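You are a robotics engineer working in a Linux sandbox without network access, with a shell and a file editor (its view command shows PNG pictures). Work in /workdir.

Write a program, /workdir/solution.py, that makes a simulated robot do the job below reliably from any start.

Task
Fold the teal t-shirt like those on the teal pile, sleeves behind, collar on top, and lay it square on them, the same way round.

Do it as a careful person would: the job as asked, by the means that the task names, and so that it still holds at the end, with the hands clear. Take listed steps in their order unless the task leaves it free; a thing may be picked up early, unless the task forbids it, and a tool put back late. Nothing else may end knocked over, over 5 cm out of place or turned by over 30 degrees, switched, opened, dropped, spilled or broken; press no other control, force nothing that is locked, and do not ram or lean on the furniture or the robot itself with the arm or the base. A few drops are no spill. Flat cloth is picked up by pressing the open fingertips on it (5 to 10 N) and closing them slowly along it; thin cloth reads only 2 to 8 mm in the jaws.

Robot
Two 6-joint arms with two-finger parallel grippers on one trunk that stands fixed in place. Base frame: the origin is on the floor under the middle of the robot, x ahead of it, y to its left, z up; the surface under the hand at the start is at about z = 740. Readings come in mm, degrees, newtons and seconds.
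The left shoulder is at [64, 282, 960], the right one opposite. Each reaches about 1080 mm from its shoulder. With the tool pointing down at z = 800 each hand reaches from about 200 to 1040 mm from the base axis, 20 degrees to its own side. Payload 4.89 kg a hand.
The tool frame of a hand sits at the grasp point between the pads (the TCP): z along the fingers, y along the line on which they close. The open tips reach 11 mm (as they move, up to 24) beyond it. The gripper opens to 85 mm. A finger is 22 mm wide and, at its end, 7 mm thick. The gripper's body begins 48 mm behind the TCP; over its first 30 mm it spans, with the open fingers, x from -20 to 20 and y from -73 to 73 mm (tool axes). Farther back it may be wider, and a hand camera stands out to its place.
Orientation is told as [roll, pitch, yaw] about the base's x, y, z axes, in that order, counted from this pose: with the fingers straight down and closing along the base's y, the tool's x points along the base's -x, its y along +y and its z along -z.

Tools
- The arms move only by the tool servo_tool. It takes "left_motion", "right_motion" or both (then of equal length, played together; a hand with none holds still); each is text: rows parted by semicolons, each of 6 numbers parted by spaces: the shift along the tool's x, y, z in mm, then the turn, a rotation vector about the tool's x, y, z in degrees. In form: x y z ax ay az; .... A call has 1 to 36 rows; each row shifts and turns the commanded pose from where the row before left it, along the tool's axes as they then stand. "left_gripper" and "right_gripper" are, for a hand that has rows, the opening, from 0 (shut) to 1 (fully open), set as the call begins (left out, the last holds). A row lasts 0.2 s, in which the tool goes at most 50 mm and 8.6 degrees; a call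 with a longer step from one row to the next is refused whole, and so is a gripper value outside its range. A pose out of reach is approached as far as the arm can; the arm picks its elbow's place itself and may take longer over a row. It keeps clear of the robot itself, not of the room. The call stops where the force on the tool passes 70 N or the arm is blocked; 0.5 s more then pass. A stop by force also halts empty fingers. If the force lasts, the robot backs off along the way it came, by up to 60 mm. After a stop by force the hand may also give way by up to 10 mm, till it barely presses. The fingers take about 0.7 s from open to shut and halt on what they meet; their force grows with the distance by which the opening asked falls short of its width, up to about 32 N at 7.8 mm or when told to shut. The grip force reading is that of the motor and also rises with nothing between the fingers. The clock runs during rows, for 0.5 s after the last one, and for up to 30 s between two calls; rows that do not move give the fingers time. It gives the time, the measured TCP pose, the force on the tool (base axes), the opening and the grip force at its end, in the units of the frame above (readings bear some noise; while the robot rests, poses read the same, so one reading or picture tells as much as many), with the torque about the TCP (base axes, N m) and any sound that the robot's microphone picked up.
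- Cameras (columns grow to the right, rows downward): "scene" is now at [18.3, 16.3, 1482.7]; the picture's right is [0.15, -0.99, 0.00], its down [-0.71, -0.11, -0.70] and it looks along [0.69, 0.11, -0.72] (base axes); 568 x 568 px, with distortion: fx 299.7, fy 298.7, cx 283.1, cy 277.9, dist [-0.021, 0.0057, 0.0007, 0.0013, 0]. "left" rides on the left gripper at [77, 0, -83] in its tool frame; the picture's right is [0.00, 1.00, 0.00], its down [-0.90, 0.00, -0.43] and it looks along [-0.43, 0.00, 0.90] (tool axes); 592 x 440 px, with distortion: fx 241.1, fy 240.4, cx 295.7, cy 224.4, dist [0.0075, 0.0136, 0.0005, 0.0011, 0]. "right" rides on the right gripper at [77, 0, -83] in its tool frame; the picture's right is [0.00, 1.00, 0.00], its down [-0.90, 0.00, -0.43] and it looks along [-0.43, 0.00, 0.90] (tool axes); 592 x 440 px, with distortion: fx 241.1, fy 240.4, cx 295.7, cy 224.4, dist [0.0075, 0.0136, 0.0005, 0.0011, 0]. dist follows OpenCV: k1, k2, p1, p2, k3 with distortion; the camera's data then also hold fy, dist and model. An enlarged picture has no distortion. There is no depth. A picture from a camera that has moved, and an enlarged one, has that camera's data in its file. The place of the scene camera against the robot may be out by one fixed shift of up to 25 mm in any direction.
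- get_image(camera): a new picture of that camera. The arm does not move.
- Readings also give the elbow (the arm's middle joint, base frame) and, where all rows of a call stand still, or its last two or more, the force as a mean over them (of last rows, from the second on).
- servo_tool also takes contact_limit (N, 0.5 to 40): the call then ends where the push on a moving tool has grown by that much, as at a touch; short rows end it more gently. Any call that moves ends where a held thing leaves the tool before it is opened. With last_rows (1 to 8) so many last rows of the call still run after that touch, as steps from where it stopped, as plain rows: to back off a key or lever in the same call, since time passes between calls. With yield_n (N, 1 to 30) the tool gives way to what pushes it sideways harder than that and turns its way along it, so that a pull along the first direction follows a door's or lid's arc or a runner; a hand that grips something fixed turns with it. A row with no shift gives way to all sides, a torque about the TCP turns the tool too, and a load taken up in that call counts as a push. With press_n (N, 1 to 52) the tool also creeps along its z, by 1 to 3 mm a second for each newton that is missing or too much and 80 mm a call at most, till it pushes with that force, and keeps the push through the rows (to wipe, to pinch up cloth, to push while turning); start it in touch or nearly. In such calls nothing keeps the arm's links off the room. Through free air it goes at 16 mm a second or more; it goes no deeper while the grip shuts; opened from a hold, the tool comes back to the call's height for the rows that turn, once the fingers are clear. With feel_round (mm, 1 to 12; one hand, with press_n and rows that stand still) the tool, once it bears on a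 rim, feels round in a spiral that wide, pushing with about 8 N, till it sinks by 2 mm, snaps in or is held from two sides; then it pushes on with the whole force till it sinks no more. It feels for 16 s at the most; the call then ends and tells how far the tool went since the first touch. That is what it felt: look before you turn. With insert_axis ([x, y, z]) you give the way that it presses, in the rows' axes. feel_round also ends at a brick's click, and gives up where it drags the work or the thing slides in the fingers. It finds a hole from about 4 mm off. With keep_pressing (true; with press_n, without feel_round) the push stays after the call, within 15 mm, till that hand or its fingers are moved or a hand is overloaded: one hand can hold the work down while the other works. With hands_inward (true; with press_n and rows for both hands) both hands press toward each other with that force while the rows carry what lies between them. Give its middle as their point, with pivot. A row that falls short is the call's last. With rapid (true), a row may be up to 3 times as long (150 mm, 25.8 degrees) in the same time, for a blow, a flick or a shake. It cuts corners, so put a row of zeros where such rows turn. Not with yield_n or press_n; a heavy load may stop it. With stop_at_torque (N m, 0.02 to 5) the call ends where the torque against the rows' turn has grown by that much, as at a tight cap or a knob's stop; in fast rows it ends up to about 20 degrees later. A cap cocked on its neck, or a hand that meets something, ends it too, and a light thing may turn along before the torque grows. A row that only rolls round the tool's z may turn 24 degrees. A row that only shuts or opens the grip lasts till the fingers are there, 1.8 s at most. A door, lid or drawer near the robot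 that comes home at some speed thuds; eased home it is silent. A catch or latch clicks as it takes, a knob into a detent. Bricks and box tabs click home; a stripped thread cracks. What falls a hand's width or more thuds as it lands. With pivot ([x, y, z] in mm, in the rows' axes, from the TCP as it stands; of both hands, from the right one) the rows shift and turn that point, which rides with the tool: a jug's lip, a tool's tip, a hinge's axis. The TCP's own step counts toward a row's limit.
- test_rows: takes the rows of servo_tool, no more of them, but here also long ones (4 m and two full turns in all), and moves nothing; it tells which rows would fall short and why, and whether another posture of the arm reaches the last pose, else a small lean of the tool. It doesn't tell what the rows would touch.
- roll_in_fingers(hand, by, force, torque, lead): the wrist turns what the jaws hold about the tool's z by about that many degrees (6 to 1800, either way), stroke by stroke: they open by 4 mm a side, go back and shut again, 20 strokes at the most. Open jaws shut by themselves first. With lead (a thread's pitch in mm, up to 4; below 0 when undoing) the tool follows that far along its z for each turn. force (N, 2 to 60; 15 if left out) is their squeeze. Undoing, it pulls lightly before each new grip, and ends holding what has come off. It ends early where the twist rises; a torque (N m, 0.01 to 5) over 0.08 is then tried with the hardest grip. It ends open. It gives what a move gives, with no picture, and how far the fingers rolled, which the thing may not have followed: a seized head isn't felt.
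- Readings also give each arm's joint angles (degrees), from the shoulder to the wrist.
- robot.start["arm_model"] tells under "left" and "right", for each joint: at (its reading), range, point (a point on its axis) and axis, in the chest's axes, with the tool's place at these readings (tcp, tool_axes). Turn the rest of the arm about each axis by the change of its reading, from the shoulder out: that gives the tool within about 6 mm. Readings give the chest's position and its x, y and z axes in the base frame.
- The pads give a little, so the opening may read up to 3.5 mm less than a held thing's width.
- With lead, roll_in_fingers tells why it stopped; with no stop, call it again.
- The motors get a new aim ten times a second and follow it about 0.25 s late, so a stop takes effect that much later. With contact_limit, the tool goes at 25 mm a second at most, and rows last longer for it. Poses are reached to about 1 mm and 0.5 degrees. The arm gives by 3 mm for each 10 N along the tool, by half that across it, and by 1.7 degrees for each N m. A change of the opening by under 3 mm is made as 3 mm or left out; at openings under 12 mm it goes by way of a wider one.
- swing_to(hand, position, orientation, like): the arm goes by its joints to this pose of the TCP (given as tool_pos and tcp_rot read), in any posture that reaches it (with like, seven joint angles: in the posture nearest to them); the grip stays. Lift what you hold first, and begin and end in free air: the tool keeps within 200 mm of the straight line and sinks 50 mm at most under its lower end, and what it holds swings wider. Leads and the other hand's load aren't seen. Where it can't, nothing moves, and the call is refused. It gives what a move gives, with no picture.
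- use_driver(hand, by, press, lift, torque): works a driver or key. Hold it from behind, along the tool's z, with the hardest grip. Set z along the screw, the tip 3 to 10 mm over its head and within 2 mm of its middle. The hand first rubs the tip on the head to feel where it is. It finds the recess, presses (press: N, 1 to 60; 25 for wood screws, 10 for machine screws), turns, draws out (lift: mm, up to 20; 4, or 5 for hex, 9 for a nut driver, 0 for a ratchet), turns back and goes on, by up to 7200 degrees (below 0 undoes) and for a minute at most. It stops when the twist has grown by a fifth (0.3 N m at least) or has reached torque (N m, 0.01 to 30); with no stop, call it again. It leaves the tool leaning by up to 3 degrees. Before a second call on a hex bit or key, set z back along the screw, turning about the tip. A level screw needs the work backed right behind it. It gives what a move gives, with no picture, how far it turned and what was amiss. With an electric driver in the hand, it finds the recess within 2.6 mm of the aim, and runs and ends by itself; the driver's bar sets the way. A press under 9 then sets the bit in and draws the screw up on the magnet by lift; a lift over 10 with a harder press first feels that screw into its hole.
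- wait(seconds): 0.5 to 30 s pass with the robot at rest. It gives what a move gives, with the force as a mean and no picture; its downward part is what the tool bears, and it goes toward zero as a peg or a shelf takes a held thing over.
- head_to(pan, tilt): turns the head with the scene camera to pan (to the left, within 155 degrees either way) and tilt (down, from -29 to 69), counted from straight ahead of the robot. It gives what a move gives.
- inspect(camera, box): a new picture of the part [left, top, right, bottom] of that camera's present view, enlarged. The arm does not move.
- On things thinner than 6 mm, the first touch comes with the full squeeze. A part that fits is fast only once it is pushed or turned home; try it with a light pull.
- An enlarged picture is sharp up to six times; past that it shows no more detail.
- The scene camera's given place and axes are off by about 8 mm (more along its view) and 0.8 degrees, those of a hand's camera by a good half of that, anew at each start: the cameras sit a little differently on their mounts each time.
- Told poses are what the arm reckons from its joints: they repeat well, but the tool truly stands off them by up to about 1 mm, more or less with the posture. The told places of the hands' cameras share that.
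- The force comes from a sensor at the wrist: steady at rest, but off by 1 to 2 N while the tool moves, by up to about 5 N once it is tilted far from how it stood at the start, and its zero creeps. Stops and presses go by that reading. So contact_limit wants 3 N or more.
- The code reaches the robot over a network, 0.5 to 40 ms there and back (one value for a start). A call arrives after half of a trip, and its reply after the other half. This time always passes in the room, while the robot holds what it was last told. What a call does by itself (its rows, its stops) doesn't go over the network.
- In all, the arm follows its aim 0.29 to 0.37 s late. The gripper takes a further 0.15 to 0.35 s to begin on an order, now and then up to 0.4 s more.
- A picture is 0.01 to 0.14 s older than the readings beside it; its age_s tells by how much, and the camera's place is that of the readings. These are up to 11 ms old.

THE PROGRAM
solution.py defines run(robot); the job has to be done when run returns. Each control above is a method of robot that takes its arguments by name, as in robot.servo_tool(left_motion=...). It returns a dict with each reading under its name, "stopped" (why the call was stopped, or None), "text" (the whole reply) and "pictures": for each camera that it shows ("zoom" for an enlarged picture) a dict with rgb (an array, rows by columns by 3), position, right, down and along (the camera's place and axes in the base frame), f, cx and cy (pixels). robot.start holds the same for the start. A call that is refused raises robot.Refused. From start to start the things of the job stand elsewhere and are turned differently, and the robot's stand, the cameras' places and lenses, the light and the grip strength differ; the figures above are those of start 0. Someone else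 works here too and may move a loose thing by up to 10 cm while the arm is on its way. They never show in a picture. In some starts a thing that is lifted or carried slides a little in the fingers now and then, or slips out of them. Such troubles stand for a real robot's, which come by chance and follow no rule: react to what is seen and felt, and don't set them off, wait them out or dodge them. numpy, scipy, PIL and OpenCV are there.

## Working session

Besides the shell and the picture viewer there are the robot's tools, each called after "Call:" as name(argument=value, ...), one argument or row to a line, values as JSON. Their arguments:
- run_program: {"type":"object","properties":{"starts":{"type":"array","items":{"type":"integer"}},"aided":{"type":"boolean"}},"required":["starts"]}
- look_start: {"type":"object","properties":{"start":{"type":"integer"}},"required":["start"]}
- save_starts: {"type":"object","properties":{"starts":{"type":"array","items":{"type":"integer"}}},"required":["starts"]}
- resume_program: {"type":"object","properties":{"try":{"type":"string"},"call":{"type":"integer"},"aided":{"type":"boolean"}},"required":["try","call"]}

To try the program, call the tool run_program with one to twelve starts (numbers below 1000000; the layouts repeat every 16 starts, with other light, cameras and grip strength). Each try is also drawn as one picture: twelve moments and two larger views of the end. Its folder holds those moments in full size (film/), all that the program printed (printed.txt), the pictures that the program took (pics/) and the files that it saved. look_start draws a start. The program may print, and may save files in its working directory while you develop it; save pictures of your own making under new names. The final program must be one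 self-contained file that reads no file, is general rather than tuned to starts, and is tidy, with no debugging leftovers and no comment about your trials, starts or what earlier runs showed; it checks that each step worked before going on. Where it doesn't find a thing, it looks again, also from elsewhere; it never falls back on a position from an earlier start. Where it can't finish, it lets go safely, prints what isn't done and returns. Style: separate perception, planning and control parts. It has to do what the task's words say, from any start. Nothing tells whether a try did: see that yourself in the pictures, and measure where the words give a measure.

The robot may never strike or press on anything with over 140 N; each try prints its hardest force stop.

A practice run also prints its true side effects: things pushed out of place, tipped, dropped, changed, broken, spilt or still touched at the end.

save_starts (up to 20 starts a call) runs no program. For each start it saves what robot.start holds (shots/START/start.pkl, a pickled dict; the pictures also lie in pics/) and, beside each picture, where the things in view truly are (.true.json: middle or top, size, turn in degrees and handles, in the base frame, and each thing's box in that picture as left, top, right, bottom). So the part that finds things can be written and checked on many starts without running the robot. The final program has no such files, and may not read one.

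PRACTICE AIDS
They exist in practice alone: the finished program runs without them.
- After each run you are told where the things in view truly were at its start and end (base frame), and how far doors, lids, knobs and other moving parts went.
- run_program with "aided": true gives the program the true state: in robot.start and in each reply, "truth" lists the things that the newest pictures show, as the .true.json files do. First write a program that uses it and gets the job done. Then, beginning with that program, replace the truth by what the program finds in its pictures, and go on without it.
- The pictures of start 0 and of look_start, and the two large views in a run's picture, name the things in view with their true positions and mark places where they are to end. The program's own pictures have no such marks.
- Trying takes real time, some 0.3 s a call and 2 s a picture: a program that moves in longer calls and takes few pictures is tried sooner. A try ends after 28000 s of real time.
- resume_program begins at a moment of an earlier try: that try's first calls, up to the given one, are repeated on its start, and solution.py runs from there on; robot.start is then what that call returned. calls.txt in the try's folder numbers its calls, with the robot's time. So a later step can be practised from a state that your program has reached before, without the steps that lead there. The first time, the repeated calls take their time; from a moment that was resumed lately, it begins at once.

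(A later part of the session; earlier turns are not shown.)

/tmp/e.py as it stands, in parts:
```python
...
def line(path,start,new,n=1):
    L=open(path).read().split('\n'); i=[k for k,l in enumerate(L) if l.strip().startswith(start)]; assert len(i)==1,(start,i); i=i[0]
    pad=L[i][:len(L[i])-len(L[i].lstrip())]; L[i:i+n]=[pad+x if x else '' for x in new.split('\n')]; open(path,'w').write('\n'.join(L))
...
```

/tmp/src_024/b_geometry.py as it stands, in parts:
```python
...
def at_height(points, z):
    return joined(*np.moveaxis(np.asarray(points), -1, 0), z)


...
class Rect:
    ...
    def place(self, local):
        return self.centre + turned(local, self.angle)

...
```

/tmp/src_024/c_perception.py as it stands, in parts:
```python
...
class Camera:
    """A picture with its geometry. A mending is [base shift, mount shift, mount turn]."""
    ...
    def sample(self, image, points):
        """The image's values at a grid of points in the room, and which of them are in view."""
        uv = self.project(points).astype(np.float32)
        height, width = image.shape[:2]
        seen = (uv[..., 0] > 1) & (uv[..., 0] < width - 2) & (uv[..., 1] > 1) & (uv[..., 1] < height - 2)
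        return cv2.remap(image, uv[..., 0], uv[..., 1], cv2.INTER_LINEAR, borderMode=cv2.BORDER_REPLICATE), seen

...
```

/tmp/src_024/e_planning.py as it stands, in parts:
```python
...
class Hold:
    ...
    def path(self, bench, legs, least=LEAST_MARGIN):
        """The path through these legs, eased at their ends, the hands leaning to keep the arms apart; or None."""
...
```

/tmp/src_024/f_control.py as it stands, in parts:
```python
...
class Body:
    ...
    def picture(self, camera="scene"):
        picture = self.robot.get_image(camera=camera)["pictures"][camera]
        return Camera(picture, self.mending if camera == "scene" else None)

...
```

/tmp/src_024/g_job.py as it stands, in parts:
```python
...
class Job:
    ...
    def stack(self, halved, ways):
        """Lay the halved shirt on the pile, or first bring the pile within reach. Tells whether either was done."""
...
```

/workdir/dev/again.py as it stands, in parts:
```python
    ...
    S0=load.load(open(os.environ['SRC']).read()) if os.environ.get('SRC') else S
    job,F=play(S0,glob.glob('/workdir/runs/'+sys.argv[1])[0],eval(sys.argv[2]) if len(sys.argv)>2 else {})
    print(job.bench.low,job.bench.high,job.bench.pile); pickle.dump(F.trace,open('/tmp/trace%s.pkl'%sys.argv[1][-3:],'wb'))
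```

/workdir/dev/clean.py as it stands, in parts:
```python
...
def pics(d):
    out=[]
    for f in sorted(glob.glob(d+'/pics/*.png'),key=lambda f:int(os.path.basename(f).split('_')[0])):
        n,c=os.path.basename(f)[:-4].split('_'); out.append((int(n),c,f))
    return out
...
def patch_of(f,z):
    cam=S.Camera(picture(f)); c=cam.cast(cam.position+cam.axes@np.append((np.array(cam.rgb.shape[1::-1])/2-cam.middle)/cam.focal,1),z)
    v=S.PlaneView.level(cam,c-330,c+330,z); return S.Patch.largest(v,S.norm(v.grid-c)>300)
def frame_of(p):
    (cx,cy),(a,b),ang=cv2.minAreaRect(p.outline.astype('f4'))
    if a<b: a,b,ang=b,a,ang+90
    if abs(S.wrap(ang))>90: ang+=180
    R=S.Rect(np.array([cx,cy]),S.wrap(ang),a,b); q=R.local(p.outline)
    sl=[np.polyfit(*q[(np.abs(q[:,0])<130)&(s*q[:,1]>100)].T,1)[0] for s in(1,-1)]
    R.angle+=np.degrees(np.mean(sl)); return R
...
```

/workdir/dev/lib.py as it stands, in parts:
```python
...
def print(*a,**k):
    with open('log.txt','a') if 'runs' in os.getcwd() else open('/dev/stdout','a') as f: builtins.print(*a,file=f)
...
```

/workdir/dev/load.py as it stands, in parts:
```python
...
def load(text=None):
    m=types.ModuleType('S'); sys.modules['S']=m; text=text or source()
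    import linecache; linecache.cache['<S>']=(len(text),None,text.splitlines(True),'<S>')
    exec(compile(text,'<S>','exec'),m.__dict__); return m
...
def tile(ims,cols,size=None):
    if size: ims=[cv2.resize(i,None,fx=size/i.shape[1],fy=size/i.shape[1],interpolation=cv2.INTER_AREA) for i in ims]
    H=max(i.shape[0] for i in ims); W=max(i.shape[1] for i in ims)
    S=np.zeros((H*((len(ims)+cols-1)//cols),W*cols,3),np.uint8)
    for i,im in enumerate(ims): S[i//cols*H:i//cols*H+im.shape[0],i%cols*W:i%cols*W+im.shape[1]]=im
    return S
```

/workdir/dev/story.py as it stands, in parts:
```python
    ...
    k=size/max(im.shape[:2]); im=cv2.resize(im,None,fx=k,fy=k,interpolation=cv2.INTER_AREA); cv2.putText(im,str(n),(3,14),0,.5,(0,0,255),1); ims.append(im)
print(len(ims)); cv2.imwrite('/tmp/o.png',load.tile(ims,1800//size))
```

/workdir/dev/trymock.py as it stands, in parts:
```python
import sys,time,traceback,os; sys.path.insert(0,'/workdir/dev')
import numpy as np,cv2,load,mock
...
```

View /tmp/end024.png

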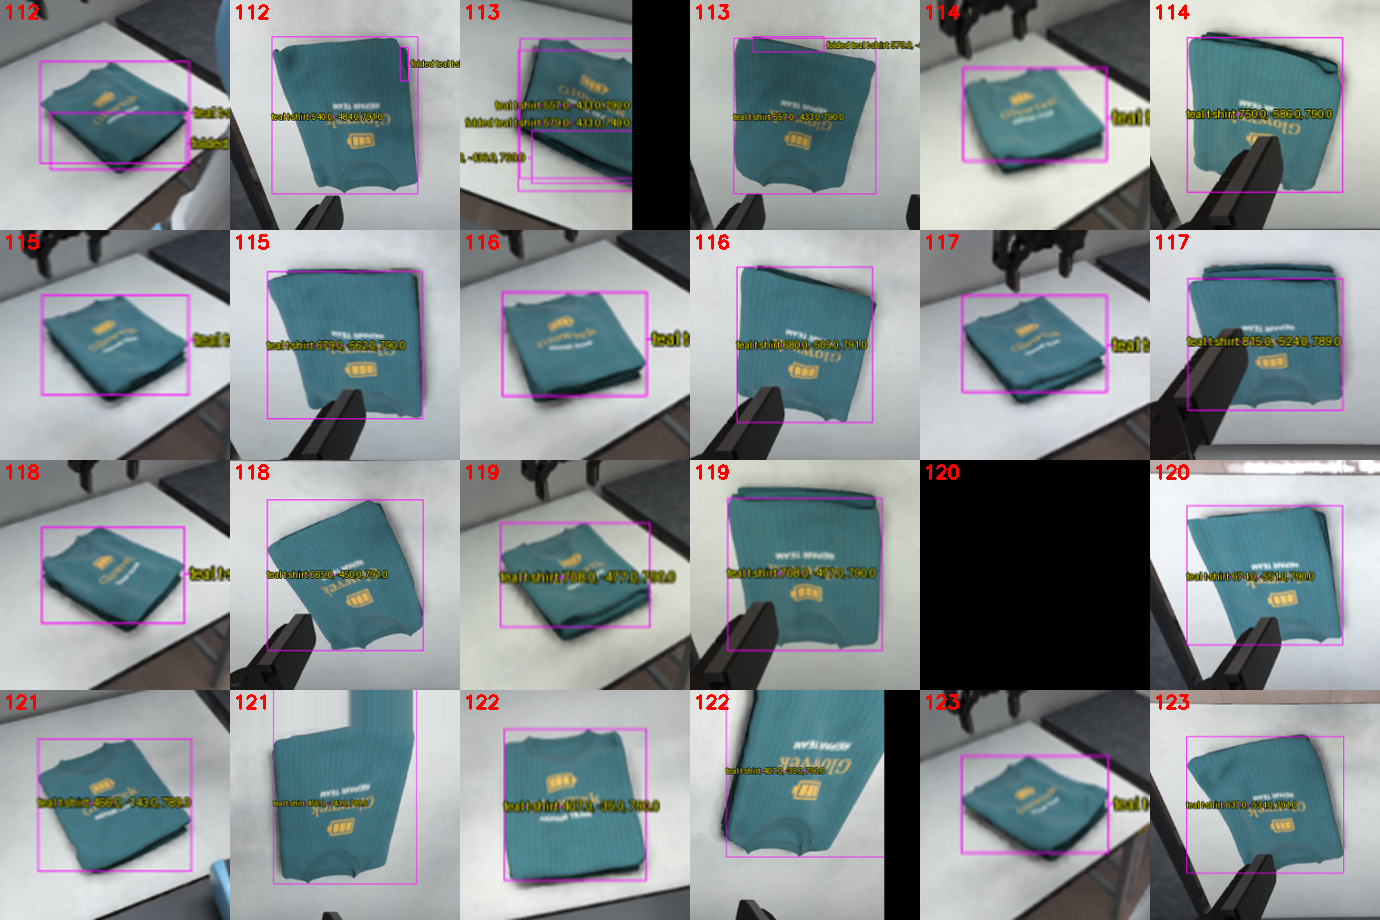

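```bash
cd /workdir && cat > dev/lastzoom.py <<'EOF'
import sys,glob; sys.path.insert(0,'/workdir/dev')
import numpy as np,cv2,load,clean
S=clean.S
ims=[]
for d in sorted(sum((glob.glob('/workdir/runs/'+g) for g in sys.argv[1].split(',')),[])):
    f=clean.pics(d)[-1][2]; im=cv2.imread(f)
    hsv=cv2.cvtColor(im,cv2.COLOR_BGR2HSV); m=((hsv[...,0]>78)&(hsv[...,0]<108)&(hsv[...,1]>90)&(hsv[...,2]>30)).astype('u1')
    n,l,st,_=cv2.connectedComponentsWithStats(m); k=1+st[1:,4].argmax(); x,y,w,h,_=st[k]
    r=max(w,h)*0.56; c=cv2.resize(cv2.getRectSubPix(im,(int(2*r),int(2*r)),(x+w/2.,y+h/2.)),(480,480),interpolation=cv2.INTER_CUBIC)
    c=(255*(c/255.)**0.7).astype('u1')
    cv2.putText(c,d[-3:]+' '+str(im.shape[:2]),(3,22),0,.7,(0,0,255),2); ims.append(c)
cv2.imwrite('/tmp/o.png',load.tile(ims,4 if len(ims)>6 else 3))
EOF
python3 dev/lastzoom.py '024_*'; cp /tmp/o.png /tmp/lz.png; for d in runs/024_*; do echo == $d; tail -n 12 $d/printed.txt | cut -c1-220; done
```

```text
== runs/024_start112
== runs/024_start113
== runs/024_start114
Trying again: stopped in row 5 (left hand): the held thing left the tool; the commanded pose is now the measured one.
Folding anew: the shirt on the pile is over the edge.
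Folding anew: the shirt on the pile is over the edge.
Folding anew: the shirt on the pile is over the edge.
Trying again: the cloth slipped out of the fingers.
== runs/024_start115
Folding anew: the shirt on the pile is off the middle.
== runs/024_start116
Folding anew: the shirt on the pile is over the edge.
Trying again: the cloth slipped out of the fingers.
Trying again: the fingers caught no cloth.
Trying again: the fingers caught no cloth.
Trying again: the fingers caught no cloth.
== runs/024_start117
== runs/024_start118
Folding anew: the shirt on the pile is sticking out.
== runs/024_start119
Folding anew: the shirt on the pile is over the edge.
== runs/024_start120
Folding anew: the shirt on the pile is over the edge.
== runs/024_start121
== runs/024_start122
== runs/024_start123
```

View /tmp/lz.png

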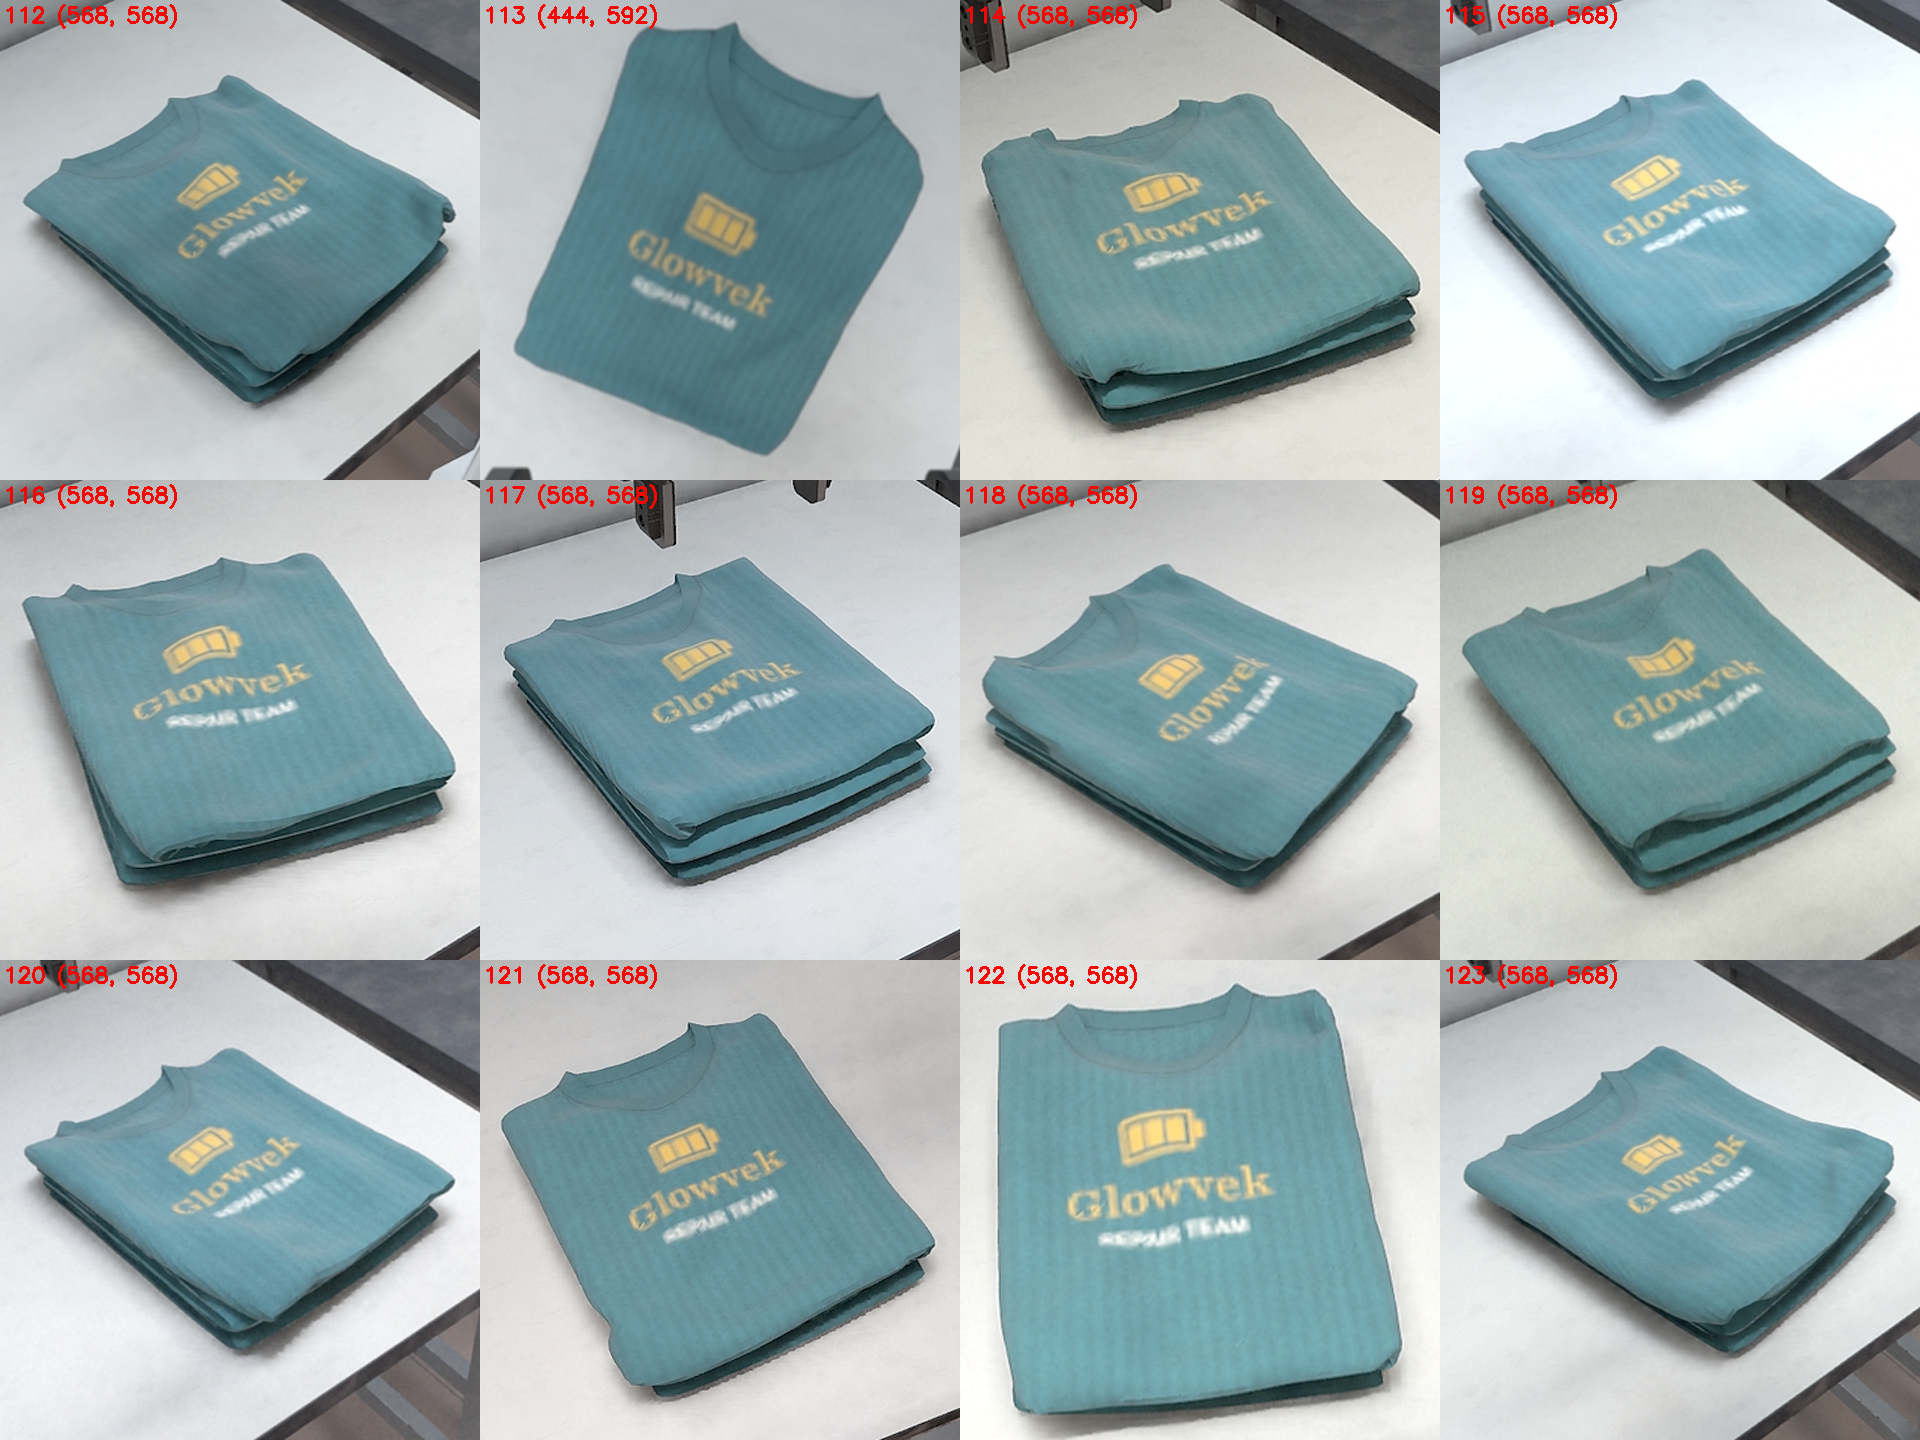

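```bash
cd /workdir && cat > dev/shear.py <<'EOF'
import sys,glob; sys.path.insert(0,'/workdir/dev')
import numpy as np,cv2,load,clean
S=clean.S
ims=[]
for d in sorted(sum((glob.glob('/workdir/runs/'+g) for g in sys.argv[1].split(',')),[])):
    f=clean.pics(d)[-1][2]; cam=S.Camera(clean.picture(f))
    p=clean.patch_of(f,790); T=clean.frame_of(p)
    print(d[-3:],'cam',cam.position,'centre',T.place(np.zeros(2)),'angle %.1f'%T.angle)
    for z in (749,769,790):
        g=np.stack(np.meshgrid(np.arange(230,-250,-1.),np.arange(200,-200,-1.),indexing='ij'),-1)
        im,_=cam.sample(cam.rgb,S.at_height(T.place(g),z)); im=(255*(np.clip(im[...,::-1],0,255)/255.)**0.6).astype('u1').copy()
        im=cv2.resize(im,None,fx=1.5,fy=1.5,interpolation=cv2.INTER_CUBIC)
        for v in (-150,-125,125,150): cv2.line(im,(int((200-v)*1.5),0),(int((200-v)*1.5),720),(0,0,255),1)
        for u in (-200,-175,175,200): cv2.line(im,(0,int((230-u)*1.5)),(600,int((230-u)*1.5)),(0,0,255),1)
        cv2.putText(im,d[-3:]+' z%d'%z,(3,22),0,.7,(0,0,0),2); ims.append(im)
cv2.imwrite('/tmp/o.png',load.tile(ims,3))
EOF
python3 dev/shear.py '024_start121,024_start122'; cp /tmp/o.png /tmp/sh.png
```

```text
121 cam [   1.  -33. 1467.] centre [ 453. -133.] angle 8.5
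122 cam [  -3.  -16. 1459.] centre [444. -29.] angle -2.8
```

View /tmp/sh.png

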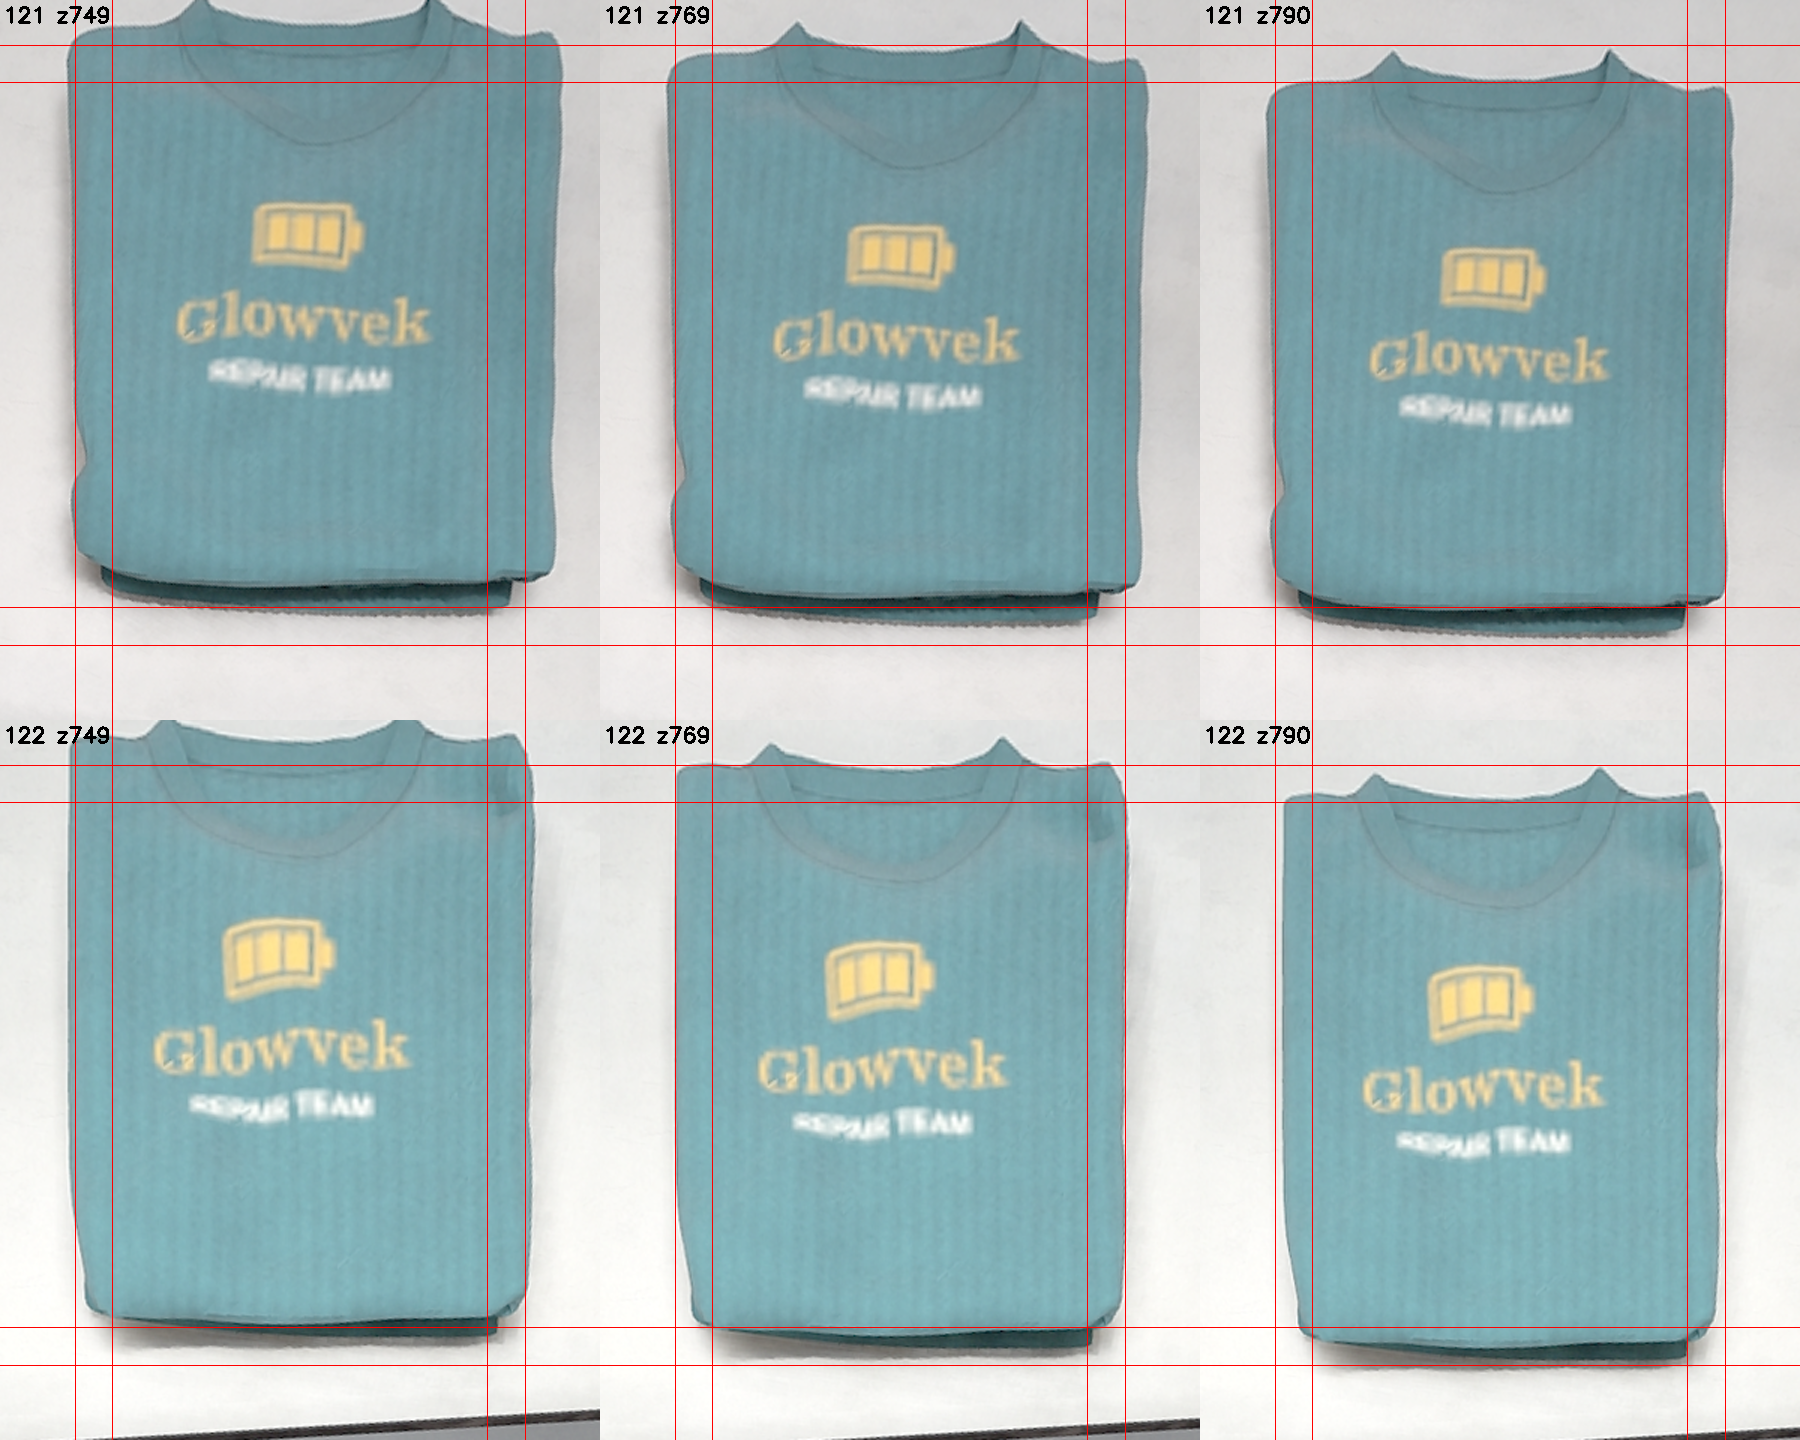

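```bash
cd /workdir && for d in runs/024_*; do cmp -s solution.py $d/solution.py && echo -n "same " || echo -n "DIFF "; done; echo; grep -nE "truth|open\(|imwrite|imread|pickle|debug|DEBUG|TODO|np\.(save|load)|\.json|trial|start [0-9]|run [0-9]|time\.sleep" solution.py; echo ---; grep -nE "^import|^from|^# [A-Z]" solution.py; echo ---; grep -n "print(" solution.py; echo ---; sed -n 1,30p solution.py; echo ...; tail -n 45 solution.py; python3 -m pyflakes solution.py 2>&1 | head
```

```text
same same same same same same same same same same same same 
---
7:import contextlib
8:import copy
9:import itertools
10:from dataclasses import dataclass, replace
12:import cv2
13:import numpy as np
14:from scipy import ndimage, optimize
15:from scipy.spatial.transform import Rotation
27:# Geometry
29:# A pose is [x, y, z, yaw, lean_x, lean_y]: the fingers point down, are turned by yaw about
225:# Perception: cameras, colours, table and pile
495:# Perception: the shirt
497:# The shirt's own frame: x runs from the hem to the collar, whose two points lie at x = 0.
737:# Planning: room for the arms, grasps and paths
739:# A path is a list of legs; a leg is (mm a row, {hand: pose}). A leg without poses is a pause.
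1076:# Planning: spreading the shirt
1230:# Planning: folding and stacking
1232:# The shirt is first folded across, its hem under its shoulders. It is then lifted by one lengthwise
1427:# Control
1591:# Looking round
1731:# The job
---
1975:                    print(f"Folding anew: {amiss[0]}.")
1977:                print(f"Trying again: {trouble}.")
1989:                print(f"Trying again: {trouble}.")
2001:            print(f"Not done: {text}.")
---
"""Spread a crumpled t-shirt, fold it like those on the pile and lay it on them.

The parts: geometry, perception (pictures to outlines and poses), planning (outlines to
grasps and paths), control (paths to robot calls) and the job that strings them together.
Lengths are in mm and angles in degrees, in the robot's base frame.
"""
import contextlib
import copy
import itertools
from dataclasses import dataclass, replace

import cv2
import numpy as np
from scipy import ndimage, optimize
from scipy.spatial.transform import Rotation

HANDS = ("left", "right")
SIDE = {"left": 1, "right": -1}
NOMINAL_TABLE_Z = 740.0


class Trouble(Exception):
    """A step went wrong in a way that a new look and a new try may mend."""


# ----------------------------------------------------------------------------------------
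# Geometry
# ----------------------------------------------------------------------------------------
# A pose is [x, y, z, yaw, lean_x, lean_y]: the fingers point down, are turned by yaw about
# the vertical and then leaned toward (lean_x, lean_y) by that vector's length.
...
        """Work till the shirt lies well on the pile. Tells what is amiss in the end."""
        self.pile_aside = plan_clearing(self.bench)
        with contextlib.suppress(Trouble):
            self.slide_pile(self.pile_aside)
        for steps_left in reversed(range(MOST_STEPS)):
            try:
                if not self.step():
                    return ["the shirt is no longer on the table"]
                if self.moves[-1] == "stack":
                    self.packet = self.scout.from_above(85, PACKET_HEIGHT)
                    flaws = stack_flaws(self.bench.pile, self.bare_pile, self.packet)
                    amiss = [f"the shirt on the pile is {flaw}" for flaw in flaws if flaws[flaw] > STACK_TOLERANCE]
                    if not amiss or self.moves.count("stack") >= MOST_STACKINGS or steps_left < STEPS_TO_FOLD_ANEW:
                        return amiss
                    print(f"Folding anew: {amiss[0]}.")
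            except (Trouble, ValueError, self.body.robot.Refused) as trouble:
                print(f"Trying again: {trouble}.")
                self.recover()
        return ["the shirt isn't folded and on the pile"]

    def put_pile_back(self):
        """Tells what is amiss in the end."""
        for _ in range(3):
            if self.pile_home is None or norm(self.pile_home - self.bench.pile.centre) < 25:
                return []
            try:
                self.slide_pile(self.pile_home)
            except Trouble as trouble:
                print(f"Trying again: {trouble}.")
                self.recover()
                self.scout.check_pile(PACKET_HEIGHT if self.on_pile else 0.0)
        return ["the pile isn't back in its place"] * int(norm(self.pile_home - self.bench.pile.centre) > 40)

    def run(self):
        try:
            self.scout.survey()
            amiss = self.put_shirt_on_pile() + self.put_pile_back()
        except Trouble as trouble:
            amiss = [str(trouble)]
        for text in amiss:
            print(f"Not done: {text}.")


def run(robot):
    Job(robot).run()
python3.13: No module named pyflakes
```

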